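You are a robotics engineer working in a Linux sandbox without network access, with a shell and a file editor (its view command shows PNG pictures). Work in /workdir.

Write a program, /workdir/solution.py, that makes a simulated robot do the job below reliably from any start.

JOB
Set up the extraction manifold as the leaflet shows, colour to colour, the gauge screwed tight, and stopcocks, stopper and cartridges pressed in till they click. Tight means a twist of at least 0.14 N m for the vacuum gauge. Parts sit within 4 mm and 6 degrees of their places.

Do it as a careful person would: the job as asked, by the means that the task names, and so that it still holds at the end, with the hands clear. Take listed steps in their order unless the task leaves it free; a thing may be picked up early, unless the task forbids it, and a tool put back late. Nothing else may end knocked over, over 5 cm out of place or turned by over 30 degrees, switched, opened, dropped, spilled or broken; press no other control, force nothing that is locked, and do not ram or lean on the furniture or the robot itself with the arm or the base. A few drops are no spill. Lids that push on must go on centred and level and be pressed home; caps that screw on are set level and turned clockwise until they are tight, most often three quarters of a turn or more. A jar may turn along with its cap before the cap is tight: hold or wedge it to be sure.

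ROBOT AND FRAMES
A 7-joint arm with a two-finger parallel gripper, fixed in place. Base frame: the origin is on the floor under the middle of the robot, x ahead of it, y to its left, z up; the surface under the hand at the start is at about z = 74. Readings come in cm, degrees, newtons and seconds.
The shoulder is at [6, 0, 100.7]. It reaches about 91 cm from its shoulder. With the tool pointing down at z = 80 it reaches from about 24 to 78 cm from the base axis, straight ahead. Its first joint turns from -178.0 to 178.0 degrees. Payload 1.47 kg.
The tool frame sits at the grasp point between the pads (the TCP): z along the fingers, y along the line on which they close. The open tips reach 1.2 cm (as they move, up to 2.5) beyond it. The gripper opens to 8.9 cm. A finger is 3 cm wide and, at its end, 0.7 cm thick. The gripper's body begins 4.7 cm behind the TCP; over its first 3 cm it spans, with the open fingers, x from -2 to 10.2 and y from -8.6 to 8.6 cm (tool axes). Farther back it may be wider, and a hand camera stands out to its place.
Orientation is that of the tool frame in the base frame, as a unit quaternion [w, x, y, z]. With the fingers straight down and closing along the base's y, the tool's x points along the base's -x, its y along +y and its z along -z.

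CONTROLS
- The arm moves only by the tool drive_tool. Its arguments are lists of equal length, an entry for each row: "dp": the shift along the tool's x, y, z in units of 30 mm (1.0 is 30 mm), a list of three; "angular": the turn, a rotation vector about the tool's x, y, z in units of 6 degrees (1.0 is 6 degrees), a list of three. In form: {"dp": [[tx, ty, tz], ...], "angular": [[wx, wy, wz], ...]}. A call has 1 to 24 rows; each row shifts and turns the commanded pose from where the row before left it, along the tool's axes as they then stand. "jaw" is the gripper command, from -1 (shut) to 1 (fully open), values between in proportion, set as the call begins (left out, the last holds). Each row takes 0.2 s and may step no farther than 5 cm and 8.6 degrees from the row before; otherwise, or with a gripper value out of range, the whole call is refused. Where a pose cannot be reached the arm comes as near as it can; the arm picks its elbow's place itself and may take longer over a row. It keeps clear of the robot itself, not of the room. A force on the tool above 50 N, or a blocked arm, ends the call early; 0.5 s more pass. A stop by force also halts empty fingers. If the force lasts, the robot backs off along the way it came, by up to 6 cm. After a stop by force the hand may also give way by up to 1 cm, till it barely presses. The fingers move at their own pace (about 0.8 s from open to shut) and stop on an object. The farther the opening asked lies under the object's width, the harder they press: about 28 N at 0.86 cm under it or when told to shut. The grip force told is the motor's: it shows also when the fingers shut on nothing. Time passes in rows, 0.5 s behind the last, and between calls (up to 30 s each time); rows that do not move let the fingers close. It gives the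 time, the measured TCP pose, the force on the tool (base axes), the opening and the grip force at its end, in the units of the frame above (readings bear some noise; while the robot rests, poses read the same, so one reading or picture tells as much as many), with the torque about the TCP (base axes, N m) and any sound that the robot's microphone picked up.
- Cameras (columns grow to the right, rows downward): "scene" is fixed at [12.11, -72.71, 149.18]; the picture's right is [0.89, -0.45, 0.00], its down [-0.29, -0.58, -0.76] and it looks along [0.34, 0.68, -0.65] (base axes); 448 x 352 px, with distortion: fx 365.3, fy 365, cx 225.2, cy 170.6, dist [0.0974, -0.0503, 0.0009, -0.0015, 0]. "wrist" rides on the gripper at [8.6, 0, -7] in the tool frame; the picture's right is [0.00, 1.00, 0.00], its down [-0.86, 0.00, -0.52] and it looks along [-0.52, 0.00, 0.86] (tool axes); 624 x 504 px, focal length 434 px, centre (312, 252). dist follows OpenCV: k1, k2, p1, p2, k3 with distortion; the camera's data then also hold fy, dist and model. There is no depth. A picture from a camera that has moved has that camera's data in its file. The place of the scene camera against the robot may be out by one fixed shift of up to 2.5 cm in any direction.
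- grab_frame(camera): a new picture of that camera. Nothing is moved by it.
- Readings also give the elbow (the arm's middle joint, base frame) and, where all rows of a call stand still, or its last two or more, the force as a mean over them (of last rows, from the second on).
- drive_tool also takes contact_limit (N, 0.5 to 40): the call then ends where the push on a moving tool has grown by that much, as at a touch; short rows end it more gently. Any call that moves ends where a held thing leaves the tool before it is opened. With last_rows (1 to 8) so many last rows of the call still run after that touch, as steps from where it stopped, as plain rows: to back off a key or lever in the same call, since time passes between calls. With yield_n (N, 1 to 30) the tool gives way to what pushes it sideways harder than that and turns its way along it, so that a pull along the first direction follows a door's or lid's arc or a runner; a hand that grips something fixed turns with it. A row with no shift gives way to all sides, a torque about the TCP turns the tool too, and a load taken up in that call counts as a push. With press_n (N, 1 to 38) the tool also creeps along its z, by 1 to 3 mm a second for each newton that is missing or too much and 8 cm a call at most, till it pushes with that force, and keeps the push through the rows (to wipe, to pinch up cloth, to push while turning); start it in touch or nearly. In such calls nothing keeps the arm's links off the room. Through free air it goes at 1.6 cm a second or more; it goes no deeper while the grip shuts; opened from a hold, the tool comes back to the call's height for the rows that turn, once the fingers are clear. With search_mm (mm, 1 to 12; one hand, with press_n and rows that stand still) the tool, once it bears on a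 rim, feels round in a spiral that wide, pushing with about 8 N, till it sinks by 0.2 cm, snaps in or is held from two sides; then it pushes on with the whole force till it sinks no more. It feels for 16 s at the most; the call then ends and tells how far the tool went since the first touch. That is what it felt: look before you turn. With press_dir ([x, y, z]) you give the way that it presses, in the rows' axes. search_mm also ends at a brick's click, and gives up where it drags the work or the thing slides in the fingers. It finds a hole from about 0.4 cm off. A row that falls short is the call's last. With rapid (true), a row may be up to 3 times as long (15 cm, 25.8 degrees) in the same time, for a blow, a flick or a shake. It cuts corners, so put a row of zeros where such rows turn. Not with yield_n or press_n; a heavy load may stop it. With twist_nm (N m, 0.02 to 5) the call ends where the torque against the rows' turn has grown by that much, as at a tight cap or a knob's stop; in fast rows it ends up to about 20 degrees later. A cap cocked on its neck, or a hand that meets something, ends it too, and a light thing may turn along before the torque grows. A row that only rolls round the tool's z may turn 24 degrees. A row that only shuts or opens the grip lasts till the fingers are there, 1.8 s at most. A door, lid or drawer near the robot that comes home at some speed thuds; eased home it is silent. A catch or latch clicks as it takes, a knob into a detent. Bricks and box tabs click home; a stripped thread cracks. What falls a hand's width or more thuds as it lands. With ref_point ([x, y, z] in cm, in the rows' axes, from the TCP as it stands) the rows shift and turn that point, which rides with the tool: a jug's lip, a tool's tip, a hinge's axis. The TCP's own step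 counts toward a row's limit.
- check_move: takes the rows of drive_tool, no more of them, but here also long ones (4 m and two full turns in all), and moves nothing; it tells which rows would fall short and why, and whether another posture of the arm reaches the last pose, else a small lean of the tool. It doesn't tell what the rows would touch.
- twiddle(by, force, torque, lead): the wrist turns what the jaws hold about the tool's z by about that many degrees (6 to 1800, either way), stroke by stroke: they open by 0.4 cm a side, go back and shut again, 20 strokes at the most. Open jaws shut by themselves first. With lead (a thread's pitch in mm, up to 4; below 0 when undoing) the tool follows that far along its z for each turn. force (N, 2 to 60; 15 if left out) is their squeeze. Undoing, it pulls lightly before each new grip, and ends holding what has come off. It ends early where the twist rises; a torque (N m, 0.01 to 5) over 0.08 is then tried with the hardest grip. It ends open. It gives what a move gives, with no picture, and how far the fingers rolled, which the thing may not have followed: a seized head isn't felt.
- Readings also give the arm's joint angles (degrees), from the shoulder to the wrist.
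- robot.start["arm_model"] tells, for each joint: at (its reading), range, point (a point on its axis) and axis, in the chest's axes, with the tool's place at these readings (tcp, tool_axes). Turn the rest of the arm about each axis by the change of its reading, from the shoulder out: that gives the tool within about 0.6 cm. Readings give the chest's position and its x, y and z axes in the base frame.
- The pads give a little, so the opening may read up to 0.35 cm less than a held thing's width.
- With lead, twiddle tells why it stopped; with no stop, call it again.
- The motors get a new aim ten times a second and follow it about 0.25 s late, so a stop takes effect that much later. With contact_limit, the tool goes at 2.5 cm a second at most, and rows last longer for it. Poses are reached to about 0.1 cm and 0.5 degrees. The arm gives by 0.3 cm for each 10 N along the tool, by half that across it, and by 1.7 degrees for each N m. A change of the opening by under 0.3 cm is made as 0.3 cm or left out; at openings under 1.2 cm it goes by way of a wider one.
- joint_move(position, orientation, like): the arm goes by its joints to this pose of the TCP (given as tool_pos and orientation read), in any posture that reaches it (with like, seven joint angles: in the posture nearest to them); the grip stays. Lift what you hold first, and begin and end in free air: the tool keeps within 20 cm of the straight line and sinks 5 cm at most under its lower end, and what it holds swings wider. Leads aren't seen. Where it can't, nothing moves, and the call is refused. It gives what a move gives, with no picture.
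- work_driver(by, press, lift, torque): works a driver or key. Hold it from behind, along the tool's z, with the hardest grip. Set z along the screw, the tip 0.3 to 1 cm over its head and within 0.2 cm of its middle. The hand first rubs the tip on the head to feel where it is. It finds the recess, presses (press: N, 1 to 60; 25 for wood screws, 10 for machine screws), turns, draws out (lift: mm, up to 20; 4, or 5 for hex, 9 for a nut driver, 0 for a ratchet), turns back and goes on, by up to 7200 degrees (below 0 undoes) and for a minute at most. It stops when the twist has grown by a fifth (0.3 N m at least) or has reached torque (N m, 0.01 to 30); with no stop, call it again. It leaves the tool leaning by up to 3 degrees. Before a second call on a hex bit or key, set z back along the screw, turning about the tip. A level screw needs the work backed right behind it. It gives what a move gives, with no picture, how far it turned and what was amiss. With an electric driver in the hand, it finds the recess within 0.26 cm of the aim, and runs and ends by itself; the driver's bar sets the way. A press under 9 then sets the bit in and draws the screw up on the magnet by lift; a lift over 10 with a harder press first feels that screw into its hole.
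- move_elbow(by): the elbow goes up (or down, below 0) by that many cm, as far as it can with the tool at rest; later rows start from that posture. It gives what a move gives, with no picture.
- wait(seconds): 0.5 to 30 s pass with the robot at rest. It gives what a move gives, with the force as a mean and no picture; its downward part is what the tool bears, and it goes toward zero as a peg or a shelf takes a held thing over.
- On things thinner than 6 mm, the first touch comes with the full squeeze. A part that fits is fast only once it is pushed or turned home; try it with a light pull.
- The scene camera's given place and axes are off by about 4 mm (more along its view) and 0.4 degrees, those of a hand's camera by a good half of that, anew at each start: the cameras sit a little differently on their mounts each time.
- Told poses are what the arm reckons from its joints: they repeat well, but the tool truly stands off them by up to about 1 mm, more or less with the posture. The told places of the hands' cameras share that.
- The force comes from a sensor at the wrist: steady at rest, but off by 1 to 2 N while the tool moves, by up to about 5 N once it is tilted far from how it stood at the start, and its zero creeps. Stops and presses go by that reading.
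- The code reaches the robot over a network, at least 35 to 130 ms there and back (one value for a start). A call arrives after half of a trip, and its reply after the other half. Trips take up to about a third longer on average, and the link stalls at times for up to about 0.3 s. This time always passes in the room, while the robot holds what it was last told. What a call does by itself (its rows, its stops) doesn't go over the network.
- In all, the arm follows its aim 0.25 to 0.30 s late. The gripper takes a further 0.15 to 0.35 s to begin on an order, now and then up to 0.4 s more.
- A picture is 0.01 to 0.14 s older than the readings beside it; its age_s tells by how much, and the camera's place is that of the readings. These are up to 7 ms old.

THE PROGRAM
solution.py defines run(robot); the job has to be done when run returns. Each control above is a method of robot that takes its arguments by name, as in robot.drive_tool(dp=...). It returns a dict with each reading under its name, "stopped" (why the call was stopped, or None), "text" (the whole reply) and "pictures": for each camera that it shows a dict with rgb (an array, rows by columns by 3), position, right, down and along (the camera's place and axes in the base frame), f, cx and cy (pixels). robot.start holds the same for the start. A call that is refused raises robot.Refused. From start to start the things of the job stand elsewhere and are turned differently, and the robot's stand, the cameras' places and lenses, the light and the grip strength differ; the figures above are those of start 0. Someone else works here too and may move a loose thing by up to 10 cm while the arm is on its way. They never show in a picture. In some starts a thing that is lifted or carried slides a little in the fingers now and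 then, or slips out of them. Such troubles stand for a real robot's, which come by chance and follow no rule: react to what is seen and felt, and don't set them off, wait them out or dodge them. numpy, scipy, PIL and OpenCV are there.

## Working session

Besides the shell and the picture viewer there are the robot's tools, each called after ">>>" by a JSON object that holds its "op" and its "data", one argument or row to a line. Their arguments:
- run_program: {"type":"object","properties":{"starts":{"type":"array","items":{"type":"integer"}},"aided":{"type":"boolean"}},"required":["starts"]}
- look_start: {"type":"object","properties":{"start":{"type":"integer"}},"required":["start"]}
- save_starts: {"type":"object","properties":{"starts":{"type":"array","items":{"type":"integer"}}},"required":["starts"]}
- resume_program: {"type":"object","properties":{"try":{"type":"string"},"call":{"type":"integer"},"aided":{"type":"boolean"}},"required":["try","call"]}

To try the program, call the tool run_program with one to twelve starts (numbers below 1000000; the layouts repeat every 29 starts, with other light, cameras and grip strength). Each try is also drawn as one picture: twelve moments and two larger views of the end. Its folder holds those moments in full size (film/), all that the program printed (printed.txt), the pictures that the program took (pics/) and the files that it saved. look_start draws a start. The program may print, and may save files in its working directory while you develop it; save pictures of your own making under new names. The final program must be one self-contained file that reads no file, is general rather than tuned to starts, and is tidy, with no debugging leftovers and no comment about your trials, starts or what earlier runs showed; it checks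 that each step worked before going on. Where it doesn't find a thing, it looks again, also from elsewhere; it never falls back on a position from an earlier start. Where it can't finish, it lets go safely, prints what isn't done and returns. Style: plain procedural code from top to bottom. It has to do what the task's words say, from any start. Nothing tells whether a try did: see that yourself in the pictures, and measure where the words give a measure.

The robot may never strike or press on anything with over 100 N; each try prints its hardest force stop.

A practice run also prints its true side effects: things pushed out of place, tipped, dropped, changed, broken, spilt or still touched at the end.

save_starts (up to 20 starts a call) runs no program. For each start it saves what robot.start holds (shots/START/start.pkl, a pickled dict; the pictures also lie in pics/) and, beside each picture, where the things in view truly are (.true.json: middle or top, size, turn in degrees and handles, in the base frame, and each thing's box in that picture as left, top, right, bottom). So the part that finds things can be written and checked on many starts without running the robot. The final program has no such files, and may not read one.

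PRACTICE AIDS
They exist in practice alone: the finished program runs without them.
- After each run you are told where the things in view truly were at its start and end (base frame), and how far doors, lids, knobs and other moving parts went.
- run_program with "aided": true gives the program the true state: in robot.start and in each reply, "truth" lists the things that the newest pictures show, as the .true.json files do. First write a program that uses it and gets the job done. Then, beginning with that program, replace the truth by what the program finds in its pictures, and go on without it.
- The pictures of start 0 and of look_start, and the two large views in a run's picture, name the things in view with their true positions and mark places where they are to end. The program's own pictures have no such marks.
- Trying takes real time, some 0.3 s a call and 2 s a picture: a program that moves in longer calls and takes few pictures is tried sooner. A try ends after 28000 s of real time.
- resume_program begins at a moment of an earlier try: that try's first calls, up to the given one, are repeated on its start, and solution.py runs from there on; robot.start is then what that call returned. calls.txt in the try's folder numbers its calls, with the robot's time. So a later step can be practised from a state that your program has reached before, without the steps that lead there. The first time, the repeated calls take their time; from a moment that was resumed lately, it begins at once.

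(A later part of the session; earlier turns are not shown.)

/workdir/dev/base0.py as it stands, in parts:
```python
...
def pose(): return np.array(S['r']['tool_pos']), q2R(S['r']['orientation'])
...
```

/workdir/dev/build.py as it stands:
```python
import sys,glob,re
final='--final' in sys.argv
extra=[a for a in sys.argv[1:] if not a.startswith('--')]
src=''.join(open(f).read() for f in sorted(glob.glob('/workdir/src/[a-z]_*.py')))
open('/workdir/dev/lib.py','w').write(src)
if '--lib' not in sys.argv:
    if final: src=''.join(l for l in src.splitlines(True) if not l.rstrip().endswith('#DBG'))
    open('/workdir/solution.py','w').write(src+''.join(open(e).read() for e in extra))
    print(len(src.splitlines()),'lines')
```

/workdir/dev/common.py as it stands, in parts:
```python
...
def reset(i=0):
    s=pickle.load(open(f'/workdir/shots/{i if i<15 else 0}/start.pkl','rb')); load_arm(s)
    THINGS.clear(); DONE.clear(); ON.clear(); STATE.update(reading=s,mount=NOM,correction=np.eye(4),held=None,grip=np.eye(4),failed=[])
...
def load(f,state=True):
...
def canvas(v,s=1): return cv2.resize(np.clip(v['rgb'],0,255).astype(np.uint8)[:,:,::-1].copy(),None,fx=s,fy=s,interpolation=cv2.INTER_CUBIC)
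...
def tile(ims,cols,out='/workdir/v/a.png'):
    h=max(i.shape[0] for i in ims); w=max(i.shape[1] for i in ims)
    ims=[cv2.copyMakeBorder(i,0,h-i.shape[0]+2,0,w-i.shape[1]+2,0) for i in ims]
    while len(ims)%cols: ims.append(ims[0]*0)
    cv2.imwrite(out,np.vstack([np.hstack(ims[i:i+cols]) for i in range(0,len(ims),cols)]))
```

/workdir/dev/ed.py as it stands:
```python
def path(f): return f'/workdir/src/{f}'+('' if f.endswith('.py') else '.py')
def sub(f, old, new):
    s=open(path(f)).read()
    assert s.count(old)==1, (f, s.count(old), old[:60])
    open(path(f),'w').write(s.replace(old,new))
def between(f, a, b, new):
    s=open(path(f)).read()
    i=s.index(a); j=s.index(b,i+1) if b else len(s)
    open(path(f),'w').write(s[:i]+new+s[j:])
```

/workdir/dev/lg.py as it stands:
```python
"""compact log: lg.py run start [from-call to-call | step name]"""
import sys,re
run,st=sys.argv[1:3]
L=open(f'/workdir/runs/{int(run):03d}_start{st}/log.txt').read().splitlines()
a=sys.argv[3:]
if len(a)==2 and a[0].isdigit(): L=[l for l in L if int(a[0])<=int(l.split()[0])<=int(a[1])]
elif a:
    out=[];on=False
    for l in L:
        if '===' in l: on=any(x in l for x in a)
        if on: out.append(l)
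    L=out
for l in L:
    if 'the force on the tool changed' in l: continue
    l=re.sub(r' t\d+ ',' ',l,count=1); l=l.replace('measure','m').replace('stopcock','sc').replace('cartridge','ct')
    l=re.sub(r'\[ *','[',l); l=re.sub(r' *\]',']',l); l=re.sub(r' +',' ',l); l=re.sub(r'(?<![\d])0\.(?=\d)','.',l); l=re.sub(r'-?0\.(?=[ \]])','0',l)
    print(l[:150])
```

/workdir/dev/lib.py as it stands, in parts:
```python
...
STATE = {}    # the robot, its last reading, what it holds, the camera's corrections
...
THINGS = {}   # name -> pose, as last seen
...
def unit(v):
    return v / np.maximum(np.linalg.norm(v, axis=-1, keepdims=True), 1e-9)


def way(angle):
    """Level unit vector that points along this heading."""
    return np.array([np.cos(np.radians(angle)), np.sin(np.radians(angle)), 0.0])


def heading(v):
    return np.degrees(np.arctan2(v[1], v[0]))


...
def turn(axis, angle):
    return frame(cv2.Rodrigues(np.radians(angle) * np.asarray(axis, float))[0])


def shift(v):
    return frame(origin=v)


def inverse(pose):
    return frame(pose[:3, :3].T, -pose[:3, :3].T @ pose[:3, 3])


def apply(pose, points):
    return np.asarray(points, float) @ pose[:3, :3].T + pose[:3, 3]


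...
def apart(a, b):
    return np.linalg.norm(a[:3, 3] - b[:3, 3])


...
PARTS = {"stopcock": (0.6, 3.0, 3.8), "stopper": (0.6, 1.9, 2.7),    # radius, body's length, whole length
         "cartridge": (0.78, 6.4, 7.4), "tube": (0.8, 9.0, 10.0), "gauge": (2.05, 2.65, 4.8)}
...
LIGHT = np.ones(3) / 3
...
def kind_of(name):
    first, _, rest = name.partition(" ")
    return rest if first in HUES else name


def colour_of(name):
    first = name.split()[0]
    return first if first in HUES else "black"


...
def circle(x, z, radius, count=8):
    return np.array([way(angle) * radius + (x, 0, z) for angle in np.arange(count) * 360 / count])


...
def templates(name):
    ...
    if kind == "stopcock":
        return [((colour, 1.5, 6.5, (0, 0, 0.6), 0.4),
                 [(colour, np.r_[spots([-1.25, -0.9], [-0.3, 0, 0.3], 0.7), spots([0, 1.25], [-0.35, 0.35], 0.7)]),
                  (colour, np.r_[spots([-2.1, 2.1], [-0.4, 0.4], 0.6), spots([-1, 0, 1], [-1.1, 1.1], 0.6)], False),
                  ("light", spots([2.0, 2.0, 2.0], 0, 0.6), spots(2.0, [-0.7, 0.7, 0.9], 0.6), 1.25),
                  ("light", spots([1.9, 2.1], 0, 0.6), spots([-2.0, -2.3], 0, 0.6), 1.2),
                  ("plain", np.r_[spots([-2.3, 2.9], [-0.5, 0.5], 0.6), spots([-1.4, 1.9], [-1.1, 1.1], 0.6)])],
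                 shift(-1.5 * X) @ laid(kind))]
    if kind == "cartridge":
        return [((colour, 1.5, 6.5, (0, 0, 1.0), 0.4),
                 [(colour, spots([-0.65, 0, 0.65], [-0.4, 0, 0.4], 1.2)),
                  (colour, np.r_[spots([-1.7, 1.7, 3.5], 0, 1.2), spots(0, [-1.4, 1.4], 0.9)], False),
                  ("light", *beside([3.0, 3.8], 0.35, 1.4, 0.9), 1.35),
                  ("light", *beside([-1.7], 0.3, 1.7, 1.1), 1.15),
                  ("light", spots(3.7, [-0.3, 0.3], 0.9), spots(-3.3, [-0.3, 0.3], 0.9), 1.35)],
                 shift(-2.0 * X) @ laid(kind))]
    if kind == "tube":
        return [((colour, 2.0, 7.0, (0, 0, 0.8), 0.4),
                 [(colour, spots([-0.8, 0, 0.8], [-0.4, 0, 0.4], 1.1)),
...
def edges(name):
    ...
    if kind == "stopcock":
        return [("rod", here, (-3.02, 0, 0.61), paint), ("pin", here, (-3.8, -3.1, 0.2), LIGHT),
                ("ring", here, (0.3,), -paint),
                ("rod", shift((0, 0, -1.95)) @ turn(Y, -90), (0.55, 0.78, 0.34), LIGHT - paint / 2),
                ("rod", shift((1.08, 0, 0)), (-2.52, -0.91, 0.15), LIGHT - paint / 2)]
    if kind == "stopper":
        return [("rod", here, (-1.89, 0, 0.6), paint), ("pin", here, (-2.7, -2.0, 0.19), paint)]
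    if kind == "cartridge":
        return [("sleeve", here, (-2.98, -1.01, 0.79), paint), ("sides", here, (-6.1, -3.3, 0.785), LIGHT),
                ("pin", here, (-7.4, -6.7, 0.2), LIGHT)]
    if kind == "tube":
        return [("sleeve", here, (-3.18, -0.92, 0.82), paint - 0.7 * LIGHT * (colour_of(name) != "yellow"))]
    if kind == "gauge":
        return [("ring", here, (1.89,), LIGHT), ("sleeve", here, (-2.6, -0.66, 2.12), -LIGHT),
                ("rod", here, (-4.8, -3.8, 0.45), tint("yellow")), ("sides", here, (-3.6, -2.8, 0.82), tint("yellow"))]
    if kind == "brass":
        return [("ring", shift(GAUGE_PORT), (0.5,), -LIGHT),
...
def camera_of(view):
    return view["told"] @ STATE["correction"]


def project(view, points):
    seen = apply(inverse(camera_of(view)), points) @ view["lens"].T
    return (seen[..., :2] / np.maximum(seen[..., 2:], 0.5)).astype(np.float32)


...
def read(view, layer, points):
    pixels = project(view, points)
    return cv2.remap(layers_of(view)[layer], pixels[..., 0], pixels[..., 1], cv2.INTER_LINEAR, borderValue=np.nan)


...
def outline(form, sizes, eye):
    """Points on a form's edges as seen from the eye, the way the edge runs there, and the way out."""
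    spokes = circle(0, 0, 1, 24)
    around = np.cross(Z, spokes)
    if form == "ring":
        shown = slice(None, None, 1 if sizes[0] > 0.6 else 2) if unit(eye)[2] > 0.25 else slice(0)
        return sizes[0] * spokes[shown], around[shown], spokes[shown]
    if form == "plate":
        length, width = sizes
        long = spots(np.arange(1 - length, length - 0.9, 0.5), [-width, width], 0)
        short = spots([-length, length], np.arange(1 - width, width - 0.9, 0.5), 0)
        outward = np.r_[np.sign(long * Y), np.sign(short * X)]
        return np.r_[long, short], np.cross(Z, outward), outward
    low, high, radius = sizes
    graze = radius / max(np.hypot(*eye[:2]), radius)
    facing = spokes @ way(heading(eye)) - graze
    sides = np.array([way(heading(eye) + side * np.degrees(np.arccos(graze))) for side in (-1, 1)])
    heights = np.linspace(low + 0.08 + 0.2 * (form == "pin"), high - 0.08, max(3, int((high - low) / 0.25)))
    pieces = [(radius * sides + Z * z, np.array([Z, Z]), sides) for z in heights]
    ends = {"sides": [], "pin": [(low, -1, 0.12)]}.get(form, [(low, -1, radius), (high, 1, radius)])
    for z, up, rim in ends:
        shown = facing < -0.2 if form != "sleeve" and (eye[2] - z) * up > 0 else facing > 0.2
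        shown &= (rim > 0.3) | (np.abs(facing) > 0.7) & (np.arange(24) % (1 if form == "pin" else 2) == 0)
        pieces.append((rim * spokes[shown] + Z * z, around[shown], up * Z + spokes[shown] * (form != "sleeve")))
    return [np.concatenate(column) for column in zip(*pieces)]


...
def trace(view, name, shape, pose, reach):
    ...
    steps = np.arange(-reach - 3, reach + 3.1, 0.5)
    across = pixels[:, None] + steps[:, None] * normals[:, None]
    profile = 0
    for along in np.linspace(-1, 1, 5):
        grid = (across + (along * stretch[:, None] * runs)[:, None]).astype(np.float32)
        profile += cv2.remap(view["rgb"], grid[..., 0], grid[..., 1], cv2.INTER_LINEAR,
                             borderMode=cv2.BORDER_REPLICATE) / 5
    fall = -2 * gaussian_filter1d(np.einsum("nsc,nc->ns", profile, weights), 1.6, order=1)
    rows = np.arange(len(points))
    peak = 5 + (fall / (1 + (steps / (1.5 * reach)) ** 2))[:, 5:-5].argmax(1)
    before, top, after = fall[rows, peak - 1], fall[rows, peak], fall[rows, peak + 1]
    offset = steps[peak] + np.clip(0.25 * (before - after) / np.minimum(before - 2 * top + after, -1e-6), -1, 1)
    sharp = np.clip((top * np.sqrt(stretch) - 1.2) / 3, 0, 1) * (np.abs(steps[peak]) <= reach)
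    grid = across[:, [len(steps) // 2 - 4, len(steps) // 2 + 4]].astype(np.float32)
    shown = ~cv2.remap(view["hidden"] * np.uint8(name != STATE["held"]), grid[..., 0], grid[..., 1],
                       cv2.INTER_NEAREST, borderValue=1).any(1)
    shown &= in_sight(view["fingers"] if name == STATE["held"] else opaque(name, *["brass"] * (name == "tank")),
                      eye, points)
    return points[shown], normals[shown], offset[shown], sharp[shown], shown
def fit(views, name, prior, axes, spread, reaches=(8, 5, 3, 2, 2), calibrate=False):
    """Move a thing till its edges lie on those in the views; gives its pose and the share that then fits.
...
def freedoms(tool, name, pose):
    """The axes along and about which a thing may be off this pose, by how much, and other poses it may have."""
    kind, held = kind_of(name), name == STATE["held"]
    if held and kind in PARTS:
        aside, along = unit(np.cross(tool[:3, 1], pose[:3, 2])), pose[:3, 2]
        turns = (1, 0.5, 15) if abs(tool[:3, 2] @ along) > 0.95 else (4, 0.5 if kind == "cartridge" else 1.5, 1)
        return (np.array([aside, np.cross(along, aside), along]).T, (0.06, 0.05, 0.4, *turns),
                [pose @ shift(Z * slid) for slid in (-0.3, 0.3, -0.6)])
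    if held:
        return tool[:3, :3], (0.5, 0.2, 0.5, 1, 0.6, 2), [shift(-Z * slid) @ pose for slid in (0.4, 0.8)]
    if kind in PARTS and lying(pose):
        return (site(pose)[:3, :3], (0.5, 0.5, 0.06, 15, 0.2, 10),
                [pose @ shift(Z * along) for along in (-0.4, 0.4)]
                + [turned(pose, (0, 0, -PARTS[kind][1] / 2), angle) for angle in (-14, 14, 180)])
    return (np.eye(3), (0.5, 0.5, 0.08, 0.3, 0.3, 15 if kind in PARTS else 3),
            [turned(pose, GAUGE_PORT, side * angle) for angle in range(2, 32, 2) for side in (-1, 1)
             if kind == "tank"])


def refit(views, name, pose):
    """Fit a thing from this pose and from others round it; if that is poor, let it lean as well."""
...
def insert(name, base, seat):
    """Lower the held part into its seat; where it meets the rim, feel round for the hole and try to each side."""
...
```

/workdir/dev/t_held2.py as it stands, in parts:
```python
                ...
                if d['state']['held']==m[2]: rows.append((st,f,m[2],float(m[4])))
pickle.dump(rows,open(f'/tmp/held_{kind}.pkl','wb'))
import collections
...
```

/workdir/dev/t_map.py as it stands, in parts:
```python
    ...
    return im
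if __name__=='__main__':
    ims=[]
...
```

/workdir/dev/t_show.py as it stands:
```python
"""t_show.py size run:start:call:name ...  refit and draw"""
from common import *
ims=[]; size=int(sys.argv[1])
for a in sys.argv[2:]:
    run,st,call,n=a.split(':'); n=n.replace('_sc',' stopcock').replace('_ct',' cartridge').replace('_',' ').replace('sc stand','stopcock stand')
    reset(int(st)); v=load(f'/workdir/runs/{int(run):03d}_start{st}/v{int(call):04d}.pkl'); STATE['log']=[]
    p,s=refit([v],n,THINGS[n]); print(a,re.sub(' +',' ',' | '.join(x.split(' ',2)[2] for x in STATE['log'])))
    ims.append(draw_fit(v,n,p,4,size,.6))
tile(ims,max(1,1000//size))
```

```bash
cd /workdir/dev; cat > t_held3.py <<'EOF'
from common import *
import collections
kind=sys.argv[1]
rows=pickle.load(open(f'/tmp/held_{kind}.pkl','rb'))
src=open('/workdir/dev/lib.py').read()
def variant(subs):
    s=src
    for a,b in subs:
        assert s.count(a)==1,a
        s=s.replace(a,b)
    g={'__name__':'v'}; exec(s,g)
    for k in ('STATE','THINGS','ON','DONE','ARM'): g[k]=getattr(lib,k)
    return g
norm=lambda p,c:('    rows = np.arange(len(points))\n',f'    rows = np.arange(len(points))\n    if name == STATE["held"]: fall = fall * np.clip(({c} / profile.mean((1, 2))) ** {p}, 1, 4)[:, None]\n')
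dark=lambda k:('("sleeve", here, (-2.98, -1.01, 0.79), paint)',f'("sleeve", here, (-2.98, -1.01, 0.79), paint - {k} * LIGHT * (colour_of(name) != "yellow"))')
V={'now':[], 'n.5':[norm(.5,120)], 'n1':[norm(1,100)], 'd.4':[dark(.4)], 'd.7':[dark(.7)], 'n1d.3':[norm(1,100),dark(.3)]}
V={k:variant(v) for k,v in V.items()}
res=collections.defaultdict(list)
for st,f,n,s in rows:
    reset(st); v=load(f); out=[]
    for k,g in V.items():
        p,sh=g['refit']([v],n,THINGS[n])
        z=(inverse(THINGS[n])@p)[2,3]
        # best wrong
        axes,spread,_=freedoms(v['tool'],n,THINGS[n]); wrong=0
        for d in (-1.2,-.6,.6,1.2):
            q,w=g['fit']([v],n,p@shift(Z*d),axes,spread)
            if apart(p,q)>.15: wrong=max(wrong,w)
        res[k,n].append((sh,wrong,z)); out.append(f'{sh:.2f}/{wrong:.2f} {z:+.2f}')
    if st==38 or abs(z)>.2: print(st,f[-8:-4],n[:6],' | '.join(out))
for (k,n),r in sorted(res.items(),key=lambda x:x[0][::-1]):
    r=np.array(r); print(n[:6],k,'share min/med',r[:,0].min().round(2),np.median(r[:,0]).round(2),'wrong med/max',np.median(r[:,1]).round(2),r[:,1].max().round(2),'margin min',(r[:,0]-r[:,1]).min().round(2),'z med',np.median(r[:,2]).round(2))
EOF
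python t_held3.py cartridge
```

```text
38 1044 red ca 0.48/0.28 -0.01 | 0.54/0.29 -0.01 | 0.54/0.30 -0.01 | 0.54/0.28 -0.02 | 0.57/0.33 -0.02 | 0.61/0.33 -0.01
38 1087 yellow 0.55/0.27 -0.03 | 0.57/0.31 -0.03 | 0.58/0.34 -0.03 | 0.55/0.27 -0.03 | 0.55/0.27 -0.03 | 0.58/0.34 -0.03
38 1145 green  0.35/0.32 -0.67 | 0.37/0.37 +0.00 | 0.41/0.40 +0.01 | 0.40/0.36 +0.01 | 0.42/0.43 +0.02 | 0.47/0.44 +0.01
38 1202 blue c 0.41/0.19 -0.04 | 0.52/0.20 -0.04 | 0.54/0.23 -0.04 | 0.53/0.25 -0.03 | 0.56/0.25 -0.04 | 0.60/0.27 -0.03
38 1266 purple 0.18/0.19 +0.21 | 0.27/0.20 +0.02 | 0.36/0.19 +0.01 | 0.26/0.28 +0.02 | 0.26/0.29 +0.02 | 0.36/0.27 +0.02
38 1277 purple 0.21/0.22 +0.04 | 0.32/0.24 +0.05 | 0.35/0.26 +0.05 | 0.28/0.22 +0.05 | 0.32/0.28 +0.05 | 0.36/0.34 +0.06
38 1291 purple 0.25/0.19 +0.05 | 0.23/0.23 -0.09 | 0.31/0.27 +0.05 | 0.33/0.25 +0.04 | 0.36/0.26 +0.04 | 0.37/0.39 +0.04
38 1303 purple 0.25/0.24 -0.10 | 0.28/0.26 -0.10 | 0.32/0.26 +0.03 | 0.33/0.31 -0.09 | 0.35/0.31 -0.09 | 0.34/0.36 +0.03
38 1314 purple 0.27/0.26 -0.09 | 0.23/0.25 +0.05 | 0.26/0.29 +0.05 | 0.25/0.33 +0.05 | 0.25/0.27 +0.05 | 0.29/0.40 +0.05
38 1324 purple 0.24/0.29 -0.09 | 0.25/0.29 +0.06 | 0.28/0.33 +0.05 | 0.29/0.31 +0.05 | 0.30/0.35 +0.05 | 0.37/0.41 +0.06
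38 1361 purple 0.34/0.28 +0.00 | 0.54/0.28 +0.02 | 0.61/0.30 +0.02 | 0.51/0.29 +0.01 | 0.54/0.32 +0.01 | 0.61/0.42 +0.01
blue c d.4 share min/med 0.33 0.48 wrong med/max 0.26 0.35 margin min 0.08 z med -0.01
blue c d.7 share min/med 0.4 0.5 wrong med/max 0.28 0.39 margin min 0.11 z med -0.01
blue c n.5 share min/med 0.42 0.5 wrong med/max 0.26 0.4 margin min 0.15 z med -0.01
blue c n1 share min/med 0.43 0.55 wrong med/max 0.28 0.44 margin min 0.14 z med -0.01
blue c n1d.3 share min/med 0.41 0.53 wrong med/max 0.32 0.41 margin min 0.09 z med -0.01
blue c now share min/med 0.34 0.41 wrong med/max 0.24 0.32 margin min 0.09 z med -0.01
green  d.4 share min/med 0.4 0.49 wrong med/max 0.35 0.46 margin min 0.02 z med 0.0
green  d.7 share min/med 0.42 0.53 wrong med/max 0.36 0.51 margin min -0.01 z med 0.01
green  n.5 share min/med 0.36 0.46 wrong med/max 0.36 0.39 margin min -0.01 z med 0.0
green  n1 share min/med 0.38 0.49 wrong med/max 0.37 0.43 margin min -0.02 z med 0.0
green  n1d.3 share min/med 0.47 0.56 wrong med/max 0.4 0.52 margin min 0.03 z med 0.01
green  now share min/med 0.27 0.32 wrong med/max 0.35 0.37 margin min -0.08 z med -0.02
purple d.4 share min/med 0.25 0.44 wrong med/max 0.26 0.41 margin min -0.07 z med 0.0
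purple d.7 share min/med 0.25 0.51 wrong med/max 0.31 0.41 margin min -0.05 z med 0.0
purple n.5 share min/med 0.23 0.46 wrong med/max 0.25 0.38 margin min -0.04 z med -0.0
purple n1 share min/med 0.26 0.48 wrong med/max 0.27 0.39 margin min -0.05 z med 0.01
purple n1d.3 share min/med 0.29 0.53 wrong med/max 0.36 0.44 margin min -0.11 z med 0.01
purple now share min/med 0.18 0.3 wrong med/max 0.23 0.37 margin min -0.05 z med -0.01
red ca d.4 share min/med 0.37 0.58 wrong med/max 0.31 0.37 margin min 0.1 z med -0.01
red ca d.7 share min/med 0.37 0.59 wrong med/max 0.35 0.38 margin min 0.1 z med -0.01
red ca n.5 share min/med 0.38 0.58 wrong med/max 0.29 0.43 margin min 0.12 z med -0.01
red ca n1 share min/med 0.4 0.58 wrong med/max 0.3 0.43 margin min 0.1 z med -0.01
red ca n1d.3 share min/med 0.39 0.6 wrong med/max 0.34 0.46 margin min 0.09 z med -0.01
red ca now share min/med 0.28 0.57 wrong med/max 0.29 0.36 margin min 0.05 z med -0.01
yellow d.4 share min/med 0.37 0.52 wrong med/max 0.29 0.33 margin min 0.09 z med 0.0
yellow d.7 share min/med 0.37 0.52 wrong med/max 0.29 0.33 margin min 0.09 z med 0.0
yellow n.5 share min/med 0.46 0.57 wrong med/max 0.32 0.34 margin min 0.14 z med 0.0
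yellow n1 share min/med 0.47 0.59 wrong med/max 0.31 0.43 margin min 0.17 z med 0.0
yellow n1d.3 share min/med 0.47 0.59 wrong med/max 0.31 0.43 margin min 0.17 z med 0.0
yellow now share min/med 0.37 0.52 wrong med/max 0.29 0.33 margin min 0.09 z med 0.0
```

```bash
cd /workdir/dev; python lg.py 24 38 "green cartridge" | grep -v deviates | cut -c1-140 | tail -22; cat > t_crop2.py <<'EOF'
from common import *
ims=[]
for a in sys.argv[1:]:
    st,c=a.split(':'); reset(int(st)); v=load(f'/workdir/runs/024_start{st}/v{int(c):04d}.pkl'); n=STATE['held']
    s=3; im=(255*(canvas(v,s)/255.)**.5).astype(np.uint8)
    eye=apply(inverse(THINGS[n]),camera_of(v)[:3,3])
    for z,r in ((0,1.05),(-.25,1.05),(-1.01,.79),(-2.98,.79),(-4.5,.79),(-6.1,.785),(-6.4,.6),(-7.4,.2)):
        for p in project(v,apply(THINGS[n],circle(0,z,r,16))):
            cv2.circle(im,tuple(int(x) for x in (p+.5)*s),1,(0,0,255),-1)
    ims.append(im[210*s:,255*s:375*s]); print(eye.round(1))
tile(ims,len(ims))
EOF
python t_crop2.py 38:1266 38:1361 38:1145 38:1044
```

```text
1100 === green ct
1106 m green ct .90 d[-.06 -.38 0] r[1.4 0 2.5] at [73.09 -44.64 75.05]
1106 m green ct .89 d[.44 -.17 0] r[.4 0 1.1] at [73.09 -44.64 75.05]
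1106 plan green ct -> None cost 15.3 ease 1 berth .15 hold 1.6 w1.6 pitch 20 head 180 seat [65.8 -7.7 75.] 86
1110 m green ct .86 d[-.01 0 .01] r[0 0 0] at [73.09 -44.65 75.06]
1115 gap 1.56 for 1.5600000000000005
1125 m green ct .90 d[0 .34 0] r[-1.6 0 -.5] at [65.41 -7.66 75.05]
1125 plan green ct -> green sc cost 2.9 ease 1 berth .15 hold 1.6 w1.6 pitch 60 head 0 seat [0 0 6.6] -165
1133 m green ct .93 d[.04 -.01 0] r[.2 0 .1] at [65.42 -7.63 75.05]
1135 touch -.05
1137 gap 1.44 for 1.56
1145 m green ct .35 d[-.01 .01 -.67] r[0 0 0] at [51.91 9.83 100.21]
1145 m lid .70 d[-.05 .03 -.01] r[0 0 0] at [51.88 7.4 83.95]
1145 m green sc .54 d[.04 .02 -.02] r[0 0 3.9] at [51.89 9.9 91.93]
1147 hop (0, 0) h.21 off [0 -.03]
1148 press 7 F[-2.2, -.8, 6.4] at [51.93 9.81 98.5]
1149 press 12 F[-2.4, -1.2, 11.0] at [51.91 9.81 98.29]
1150 drive_tool: None heard snap F[-3.9, .0, 18.2] at [52.5, 8.16, 97.07]
1150 press 18 F[-3.9, .0, 18.2] at [51.93 9.75 97.86]
1151 press 2 F[.9, -.6, 3.6] at [51.8 9.82 97.9]
1155 m green ct .64 d[-.06 .06 -.01] r[.1 -.2 0] at [51.83 9.96 98.52]
1155 seated green ct [-.04 .08 -.01] [0 -.2 0]
[  1.  -12.2   0.8]
[  3.  -11.9   0.8]
[  0.1 -12.2   0.9]
[  1.  -12.3   0.8]
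```

View /workdir/v/a.png

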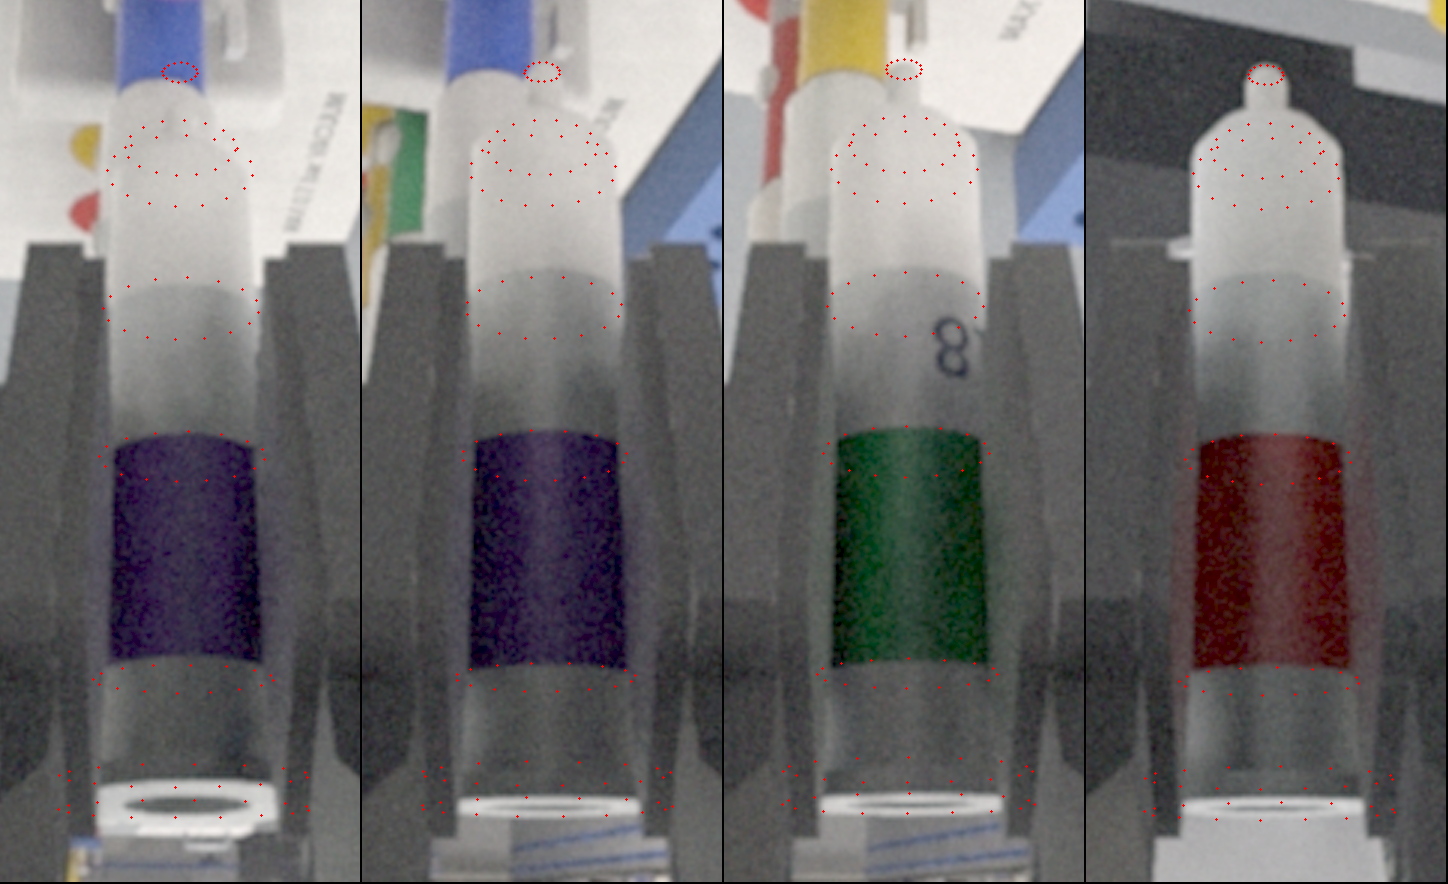

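```bash
cd /workdir; cp -r src src_024; python - <<'EOF'
import sys; sys.path.insert(0,'dev')
from ed import *
sub('b_things','''    if kind == "cartridge":
        return [("sleeve", here, (-2.98, -1.01, 0.79), paint), ("sides", here, (-6.1, -3.3, 0.785), LIGHT),
''','''    if kind == "cartridge" and name == STATE["held"]:
        paint = paint - 0.4 * LIGHT * (colour_of(name) != "yellow")
        return [("arc", here, (0, -1.05, 1), LIGHT), ("arc", here, (0, 1.05, -1), LIGHT),
                ("arc", here, (-1.01, 0.79, 1), paint), ("arc", here, (-2.98, 0.79, -1), paint),
                ("arc", here, (-4.58, 0.785, 1), LIGHT), ("sides", here, (-6.1, -5.1, 0.785), LIGHT),
                ("pin", here, (-7.4, -6.7, 0.2), LIGHT)]
    if kind == "cartridge":
        return [("sleeve", here, (-2.98, -1.01, 0.79), paint), ("sides", here, (-6.1, -3.3, 0.785), LIGHT),
''')
sub('c_vision','''    low, high, radius = sizes
    graze''','''    if form == "arc":    # the near part of a rim, or with a negative radius the far part
        z, radius, up = sizes
        shown = spokes @ way(heading(eye)) > 0.65
        return radius * spokes[shown] + Z * z, around[shown], np.tile(up * Z, (shown.sum(), 1))
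    low, high, radius = sizes
    graze''')
sub('c_vision','''    rows = np.arange(len(points))
''','''    if name == STATE["held"]:    # the fingers shade it
        fall *= np.clip(100 / profile.mean((1, 2)), 1, 4)[:, None]
    rows = np.arange(len(points))
''')
EOF
cd dev; cat > t_held4.py <<'EOF'
from common import *
import collections
kind='cartridge'
rows=pickle.load(open(f'/tmp/held_{kind}.pkl','rb'))
res=collections.defaultdict(list)
for st,f,n,s in rows:
    reset(st); v=load(f); out=[]; pose=THINGS[n]
    axes,spread,_=freedoms(v['tool'],n,pose)
    for k,sp in enumerate([(0.06,.05,.4,4,.5,1),(0.15,.05,.4,4,3,1),(0.4,.05,.4,4,6,1)]):
        p,sh=fit([v],n,pose,axes,sp)
        tip=(apply(p,(0,0,-7.4))-apply(pose,(0,0,-7.4)))@axes; top=(p-pose)[:3,3]@axes
        wrong=0
        for d in (-1.2,-.6,.6,1.2):
            q,w=fit([v],n,p@shift(Z*d),axes,sp)
            if apart(p,q)>.2: wrong=max(wrong,w)
        if not(st==38 and n[0]=='p' and '1361' not in f): res[k].append([sh,wrong,*tip,top[0]])
        out.append(f'{sh:.2f}/{wrong:.2f} tip{tip.round(2)} top {top[0]:.2f}')
    if st==38 or abs(tip[0])>.25 or sh<.5: print(st,f[-8:-4],n[:6],' | '.join(out))
for k,r in res.items():
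    r=np.array(r); print(k,'min',r.min(0).round(2),'med',np.median(r,0).round(2),'sd',r.std(0).round(2),'max',r.max(0).round(2))
EOF
python t_held4.py
```

```text
38 1044 red ca 0.84/0.39 tip[-0.04  0.01 -0.02] top -0.00 | 0.78/0.42 tip[-0.04  0.01 -0.03] top 0.03 | 0.78/0.42 tip[-0.01 -0.   -0.05] top 0.14
38 1087 yellow 0.72/0.37 tip[ 0.02  0.01 -0.03] top 0.01 | 0.74/0.38 tip[ 0.04  0.01 -0.03] top -0.01 | 0.74/0.42 tip[ 0.04  0.01 -0.03] top -0.01
38 1145 green  0.78/0.47 tip[ 0.   -0.01  0.01] top -0.01 | 0.78/0.47 tip[ 0.01 -0.01  0.01] top -0.02 | 0.78/0.46 tip[ 0.01 -0.01  0.01] top -0.03
38 1202 blue c 0.68/0.39 tip[-0.01  0.01 -0.04] top -0.01 | 0.76/0.36 tip[-0.03 -0.02 -0.01] top -0.12 | 0.77/0.41 tip[-0.04 -0.01 -0.01] top -0.13
38 1266 purple 0.29/0.40 tip[-0.02  0.03  0.03] top -0.01 | 0.42/0.36 tip[0.17 0.   0.1 ] top -0.22 | 0.43/0.34 tip[0.16 0.01 0.11] top -0.29
38 1277 purple 0.34/0.42 tip[0.04 0.05 0.1 ] top 0.02 | 0.88/0.36 tip[0.79 0.   0.04] top -0.00 | 0.88/0.38 tip[0.79 0.   0.04] top -0.01
38 1291 purple 0.42/0.36 tip[-0.07  0.07  0.14] top -0.04 | 0.43/0.47 tip[-0.05  0.07  0.13] top -0.22 | 0.50/0.48 tip[-0.06  0.07  0.13] top -0.28
38 1303 purple 0.22/0.44 tip[-0.02  0.06  0.09] top -0.01 | 0.31/0.52 tip[-0.34  0.07  0.15] top -0.28 | 0.39/0.47 tip[-0.39  0.08  0.16] top -0.40
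38 1314 purple 0.33/0.46 tip[0.06 0.07 0.16] top 0.03 | 0.36/0.59 tip[-0.43  0.15  0.11] top -0.11 | 0.47/0.59 tip[-0.53  0.14  0.19] top -0.43
38 1324 purple 0.34/0.49 tip[0.08 0.06 0.16] top 0.04 | 0.35/0.46 tip[0.05 0.06 0.14] top -0.15 | 0.42/0.51 tip[-0.02  0.06  0.15] top -0.30
38 1361 purple 0.86/0.47 tip[-0.07  0.02  0.01] top -0.04 | 0.86/0.41 tip[-0.08  0.02  0.01] top -0.04 | 0.86/0.39 tip[-0.08  0.02  0.01] top -0.05
39 1078 purple 0.73/0.35 tip[-0.01 -0.01 -0.  ] top -0.01 | 0.73/0.48 tip[-0.   -0.01 -0.  ] top -0.04 | 0.68/0.43 tip[-0.51  0.   -0.04] top 0.10
41 1002 yellow 0.86/0.39 tip[-0.04 -0.   -0.01] top -0.04 | 0.72/0.36 tip[-0.43 -0.   -0.03] top 0.02 | 0.81/0.38 tip[-0.43 -0.   -0.03] top 0.11
0 min [ 0.51  0.25 -0.1  -0.12 -0.05 -0.07] med [ 0.8   0.37 -0.04  0.   -0.01 -0.02] sd [0.1  0.06 0.04 0.03 0.03 0.02] max [0.99 0.57 0.09 0.04 0.18 0.04]
1 min [ 0.55  0.29 -0.43 -0.11 -0.08 -0.19] med [ 0.8   0.38 -0.05  0.   -0.01 -0.02] sd [0.09 0.06 0.08 0.03 0.04 0.06] max [0.99 0.55 0.23 0.05 0.25 0.19]
2 min [ 0.56  0.25 -0.51 -0.11 -0.09 -0.54] med [ 0.81  0.4  -0.05  0.   -0.01 -0.04] sd [0.1  0.07 0.1  0.03 0.04 0.13] max [0.99 0.57 0.15 0.04 0.13 0.29]
```

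```bash
cd /workdir/dev; cat > t_held5.py <<'EOF'
from common import *
n='purple cartridge'
for c in (1266,1277,1291,1303,1314,1324):
    reset(38); v=load(f'/workdir/runs/024_start38/v{c}.pkl'); pose=THINGS[n]
    axes,spread,_=freedoms(v['tool'],n,pose); out=[]; t=time.time()
    for a,piv,sl in itertools.product((-.3,0,.3,.6),(-9,-6,-3,0,3,6,9,12),(0,)):
        prior=shift(pose[:3,3]+axes[:,0]*a)@turn(axes[:,1],-piv)@shift(-pose[:3,3])@pose@shift(Z*sl)
        p,sh=fit([v],n,prior,axes,(0.12,.05,.4,4,2,1))
        tip=(apply(p,(0,0,-7.4))-apply(pose,(0,0,-7.4)))@axes; top=(p-pose)[:3,3]@axes
        out.append((round(sh,2),a,piv,tip.round(2).tolist(),top[0].round(2)))
    print(c,round(time.time()-t,2),'aside·ray',(axes[:,0]@unit(pose[:3,3]-camera_of(v)[:3,3])).round(2))
    for o in sorted(out,reverse=True)[:6]: print('  ',*o)
EOF
python t_held5.py
```

```text
1266 0.41 aside·ray 1.0
   0.7 -0.3 6 [0.75, -0.0, 0.09] -0.22
   0.69 -0.3 9 [0.76, -0.01, 0.1] -0.24
   0.69 -0.3 3 [0.74, 0.0, 0.08] -0.21
   0.67 0 12 [0.8, -0.02, 0.08] -0.18
   0.67 -0.3 12 [0.77, -0.01, 0.11] -0.26
   0.67 -0.3 0 [0.72, 0.01, 0.08] -0.2
1277 0.39 aside·ray 1.0
   0.89 0 0 [0.78, 0.0, 0.04] 0.01
   0.89 -0.3 3 [0.77, 0.0, 0.05] -0.05
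   0.88 0.3 9 [0.82, -0.0, 0.03] 0.06
   0.88 0 6 [0.79, 0.0, 0.04] -0.01
   0.88 0 3 [0.78, 0.0, 0.04] -0.0
   0.88 -0.3 9 [0.77, 0.0, 0.05] -0.07
1291 0.4 aside·ray 1.0
   0.71 -0.3 12 [1.03, -0.0, 0.11] -0.19
   0.69 0.6 6 [1.07, -0.02, -0.13] 0.53
   0.69 0 12 [1.06, -0.01, 0.09] -0.12
   0.69 0 9 [1.05, -0.01, 0.09] -0.11
   0.69 0 6 [1.04, -0.0, 0.08] -0.1
   0.69 0 3 [1.03, -0.0, 0.07] -0.09
1303 0.4 aside·ray 1.0
   0.71 0.3 12 [1.11, -0.01, 0.07] -0.05
   0.71 0 12 [1.06, -0.0, 0.09] -0.13
   0.71 0 9 [1.05, -0.0, 0.09] -0.13
   0.71 0 6 [1.04, -0.0, 0.09] -0.12
   0.71 0 3 [1.03, -0.0, 0.08] -0.11
   0.71 -0.3 12 [1.04, -0.0, 0.11] -0.18
1314 0.42 aside·ray 1.0
   0.88 0 12 [1.04, 0.01, 0.1] -0.14
   0.88 0 9 [1.04, 0.01, 0.1] -0.12
   0.88 0 6 [1.04, 0.02, 0.09] -0.1
   0.88 -0.3 12 [1.02, 0.01, 0.12] -0.19
   0.88 -0.3 9 [1.01, 0.01, 0.11] -0.18
   0.85 -0.3 6 [1.01, 0.02, 0.11] -0.17
1324 0.39 aside·ray 1.0
   0.79 0 12 [1.09, -0.01, 0.11] -0.14
   0.79 0 9 [1.09, -0.01, 0.11] -0.13
   0.79 0 6 [1.08, -0.01, 0.11] -0.12
   0.79 0 3 [1.08, -0.0, 0.1] -0.11
   0.79 -0.3 12 [1.06, -0.01, 0.13] -0.19
   0.79 -0.3 9 [1.06, -0.0, 0.12] -0.18
```

```bash
cd /workdir; python - <<'EOF'
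import sys; sys.path.insert(0,'dev')
from ed import *
sub('c_vision','''    if name == STATE["held"]:    # the fingers shade it
''','''    if name == STATE["held"] and kind_of(name) in PARTS:    # the fingers shade it
''')
between('c_vision','''        aside, along = unit(np.cross(tool[:3, 1]''','''    if held:
        return tool''','''        aside, along = unit(np.cross(tool[:3, 1], pose[:3, 2])), pose[:3, 2]
        axes, others = np.array([aside, np.cross(along, aside), along]).T, [shift(along * by) for by in (-0.3, 0.3, -0.6)]
        turns = (1, 0.5, 15) if abs(tool[:3, 2] @ along) > 0.95 else (4, 1.5, 1)
        if kind == "cartridge":    # it is held far from its tip, and may pivot
            pivot = shift(apply(pose, -1.5 * Z))
            others += [shift(aside * by) for by in (-0.35, 0.35)]
            others += [pivot @ turn(axes[:, 1], angle) @ inverse(pivot) for angle in (-5, 5, -11, 11)]
        return axes, (0.06, 0.05, 0.4, *turns), [other @ pose for other in others]
''')
EOF
cd dev; cat > t_held6.py <<'EOF'
from common import *
import collections
for kind in sys.argv[1:]:
    rows=pickle.load(open(f'/tmp/held_{kind}.pkl','rb')); res=[]
    for st,f,n,s in rows:
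        reset(st); v=load(f); pose=THINGS[n]; L=PARTS[kind][2]
        axes,spread,_=freedoms(v['tool'],n,pose)
        p,sh=refit([v],n,pose)
        tip=(apply(p,(0,0,-L))-apply(pose,(0,0,-L)))@axes
        res.append([s,sh,*tip])
        if np.abs(tip).max()>.2 or sh<.45: print(st,f[-8:-4],n,s,round(sh,2),tip.round(2))
    r=np.array(res); print(kind,'min',r.min(0).round(2),'med',np.median(r,0).round(2),'sd',r.std(0).round(2),'max',r.max(0).round(2))
EOF
python t_held6.py cartridge stopcock stopper tube
```

```text
30 1062 yellow cartridge 0.37 0.77 [0.26 0.04 0.21]
36 1112 purple cartridge 0.36 0.74 [-0.63 -0.   -0.06]
38 1266 purple cartridge 0.18 0.6 [0.64 0.02 0.09]
38 1277 purple cartridge 0.21 0.87 [0.78 0.   0.04]
38 1291 purple cartridge 0.25 0.69 [ 1.01 -0.    0.08]
38 1303 purple cartridge 0.25 0.67 [ 1.04 -0.02 -0.09]
38 1314 purple cartridge 0.27 0.85 [1.02 0.02 0.1 ]
38 1324 purple cartridge 0.24 0.79 [ 1.07 -0.    0.11]
cartridge min [ 0.18  0.55 -0.63 -0.11 -0.09] med [ 0.37  0.8  -0.04  0.   -0.01] sd [0.12 0.09 0.3  0.03 0.04] max [0.71 0.99 1.07 0.04 0.21]
11 0534 red stopcock 0.72 0.79 [-0.04 -0.22 -0.12]
11 0784 blue stopcock 0.28 0.36 [ 0.02 -0.02 -0.04]
11 0883 blue stopcock 0.28 0.38 [ 0.06  0.03 -0.07]
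13 0837 purple stopcock 0.3 0.41 [ 0.04  0.04 -0.06]
14 0468 red stopcock 0.64 0.69 [ 0.05 -0.36 -0.14]
30 0667 yellow stopcock 0.58 0.59 [ 0.03  0.24 -0.06]
30 0775 green stopcock 0.31 0.41 [ 0.03 -0.01 -0.03]
30 0935 purple stopcock 0.5 0.54 [-0.01  0.2  -0.05]
31 0437 red stopcock 0.58 0.71 [-0.13 -0.19 -0.25]
31 0766 blue stopcock 0.71 0.75 [-0.03 -0.06 -0.48]
32 0817 purple stopcock 0.49 0.5 [-0.    0.2  -0.04]
34 0504 red stopcock 0.53 0.71 [ 0.03 -0.04 -0.25]
36 0470 red stopcock 0.62 0.28 [-0.02 -0.12 -0.12]
38 0647 green stopcock 0.37 0.42 [ 0.04  0.   -0.06]
38 0656 green stopcock 0.32 0.44 [-0.04  0.01  0.21]
39 0447 red stopcock 0.52 0.6 [-0.05 -0.34 -0.41]
41 0538 red stopcock 0.53 0.56 [-0.01  0.28 -0.11]
41 0621 yellow stopcock 0.52 0.55 [ 0.    0.27 -0.05]
41 0876 purple stopcock 0.53 0.55 [ 0.    0.21 -0.05]
stopcock min [ 0.28  0.28 -0.13 -0.36 -0.48] med [ 0.53  0.59  0.02  0.02 -0.04] sd [0.08 0.07 0.04 0.1  0.08] max [0.72 0.79 0.1  0.28 0.21]
38 0395 stopper 0.34 0.36 [ 0.01  0.09 -0.06]
stopper min [ 0.34  0.36 -0.02 -0.11 -0.11] med [ 0.57  0.65  0.02  0.02 -0.05] sd [0.12 0.11 0.02 0.08 0.04] max [0.72 0.76 0.08 0.17 0.03]
tube min [ 0.48  0.5  -0.08 -0.15 -0.07] med [0.65 0.72 0.08 0.02 0.03] sd [0.1  0.09 0.03 0.04 0.04] max [0.97 0.97 0.12 0.09 0.18]
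```

```bash
cd /workdir/dev; python lg.py 24 36 1105 1125 | cut -c1-120;  python lg.py 24 30 1060 1075 | cut -c1-120; python lg.py 24 36 465 480 | cut -c1-120; python t_show.py 500 24:36:1112:purple_ct 24:30:1062:yellow_ct 24:36:470:red_sc; cp ../v/a.png ../v/b.png; python t_crop2.py 36:1112 30:1062
```

```text
1112 m purple ct .36 d[-.02 -.01 -.01] r[.1 .1 0] at [52.12 6.97 100.91]
1112 m lid .74 d[-.11 -.02 .05] r[-.1 0 -.3] at [51.9 12.4 84.04]
1112 m purple sc .58 d[.05 .04 -.02] r[.1 0 -.3] at [51.89 6.96 92.02]
1114 hop (0, 0) h.64 off [.01 -.05]
1115 press 7 F[-.4, .4, 6.8] at [51.95 6.86 99.22]
1116 search h.17 off [.06 .23]
1117 press 7 F[-.1, .8, 7.9] at [51.99 7.12 98.79]
1118 drive_tool: None heard snap F[.8, 1.8, 7.0] at [52.27, 5.04, 96.23]
1118 press 12 F[.8, 1.8, 7.0] at [52.01 7.07 98.46]
1119 press 2 F[1.8, 1.3, 1.8] at [52.02 7.11 98.45]
1123 m purple ct .74 d[.03 .07 .07] r[-.1 .1 0] at [51.92 7.02 98.69]
1123 seated purple ct [.03 .07 .07] [-.1 .1 0]
1062 m yellow ct .37 d[.01 0 .19] r[.3 -.1 0] at [46.87 8.19 101.08]
1062 m lid .68 d[-.04 -.16 .02] r[0 0 0] at [46.9 2.43 84.]
1062 m yellow sc .56 d[.1 -.11 .05] r[0 0 5.5] at [46.97 7.87 92.05]
1066 hop (0, 0) h.55 off [.07 -.02]
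1067 press 7 F[-.1, -.7, 6.8] at [47.01 7.78 99.14]
1068 search h.22 off [-.02 0]
1069 press 7 F[1.6, -.9, 6.2] at [46.89 7.8 98.87]
1070 press 12 F[.1, -.9, 11.8] at [46.91 7.78 98.87]
1071 drive_tool: None heard snap F[-1.5, 1.1, 17.9] at [47.67, 6.2, 96.77]
1071 press 18 F[-1.5, 1.1, 17.9] at [46.95 7.74 98.49]
1072 press 2 F[2.6, .6, 2.9] at [46.89 7.8 98.5]
470 m red sc .62 d[0 .01 -.14] r[-7.3 .5 0] at [47.45 -18.2 80.75]
470 m sc stand .99 d[.01 .02 -.01] r[.1 0 0] at [47.56 -22.96 73.99]
472 hop (0, 0) h.07 off [.09 0]
476 m red sc .82 d[.08 .07 .05] r[0 0 1.9] at [47.54 -18.11 78.62]
476 seated red sc [-.06 -.08 .04] [.1 0 1.9]
476 plan red sc -> lid cost .3 ease 1 berth .15 hold .1 w1.2 pitch 0 head 180 seat [-8.5 0 8.] -90
480 m red sc .85 d[-.03 -.02 .04] r[0 -.1 -5.1] at [47.51 -18.13 78.6]
24:36:1112:purple_ct measure purple cartridge 0.74 d[-0.05 0. -0.09] r[-0. 4.4 -0. ] at [ 52.11 6.93 100.83]
24:30:1062:yellow_ct measure yellow cartridge 0.77 d[-0.02 0.01 0.21] r[ 0.2 -2.2 -0. ] at [ 46.87 8.16 101.1 ]
24:36:470:red_sc measure red stopcock 0.28 d[-0.01 -0.04 -0.12] r[-1.2 0.2 -0. ] at [ 47.48 -18.23 80.77]
[  1.6 -12.9  -2.6]
[  0.3 -12.3   1. ]
```

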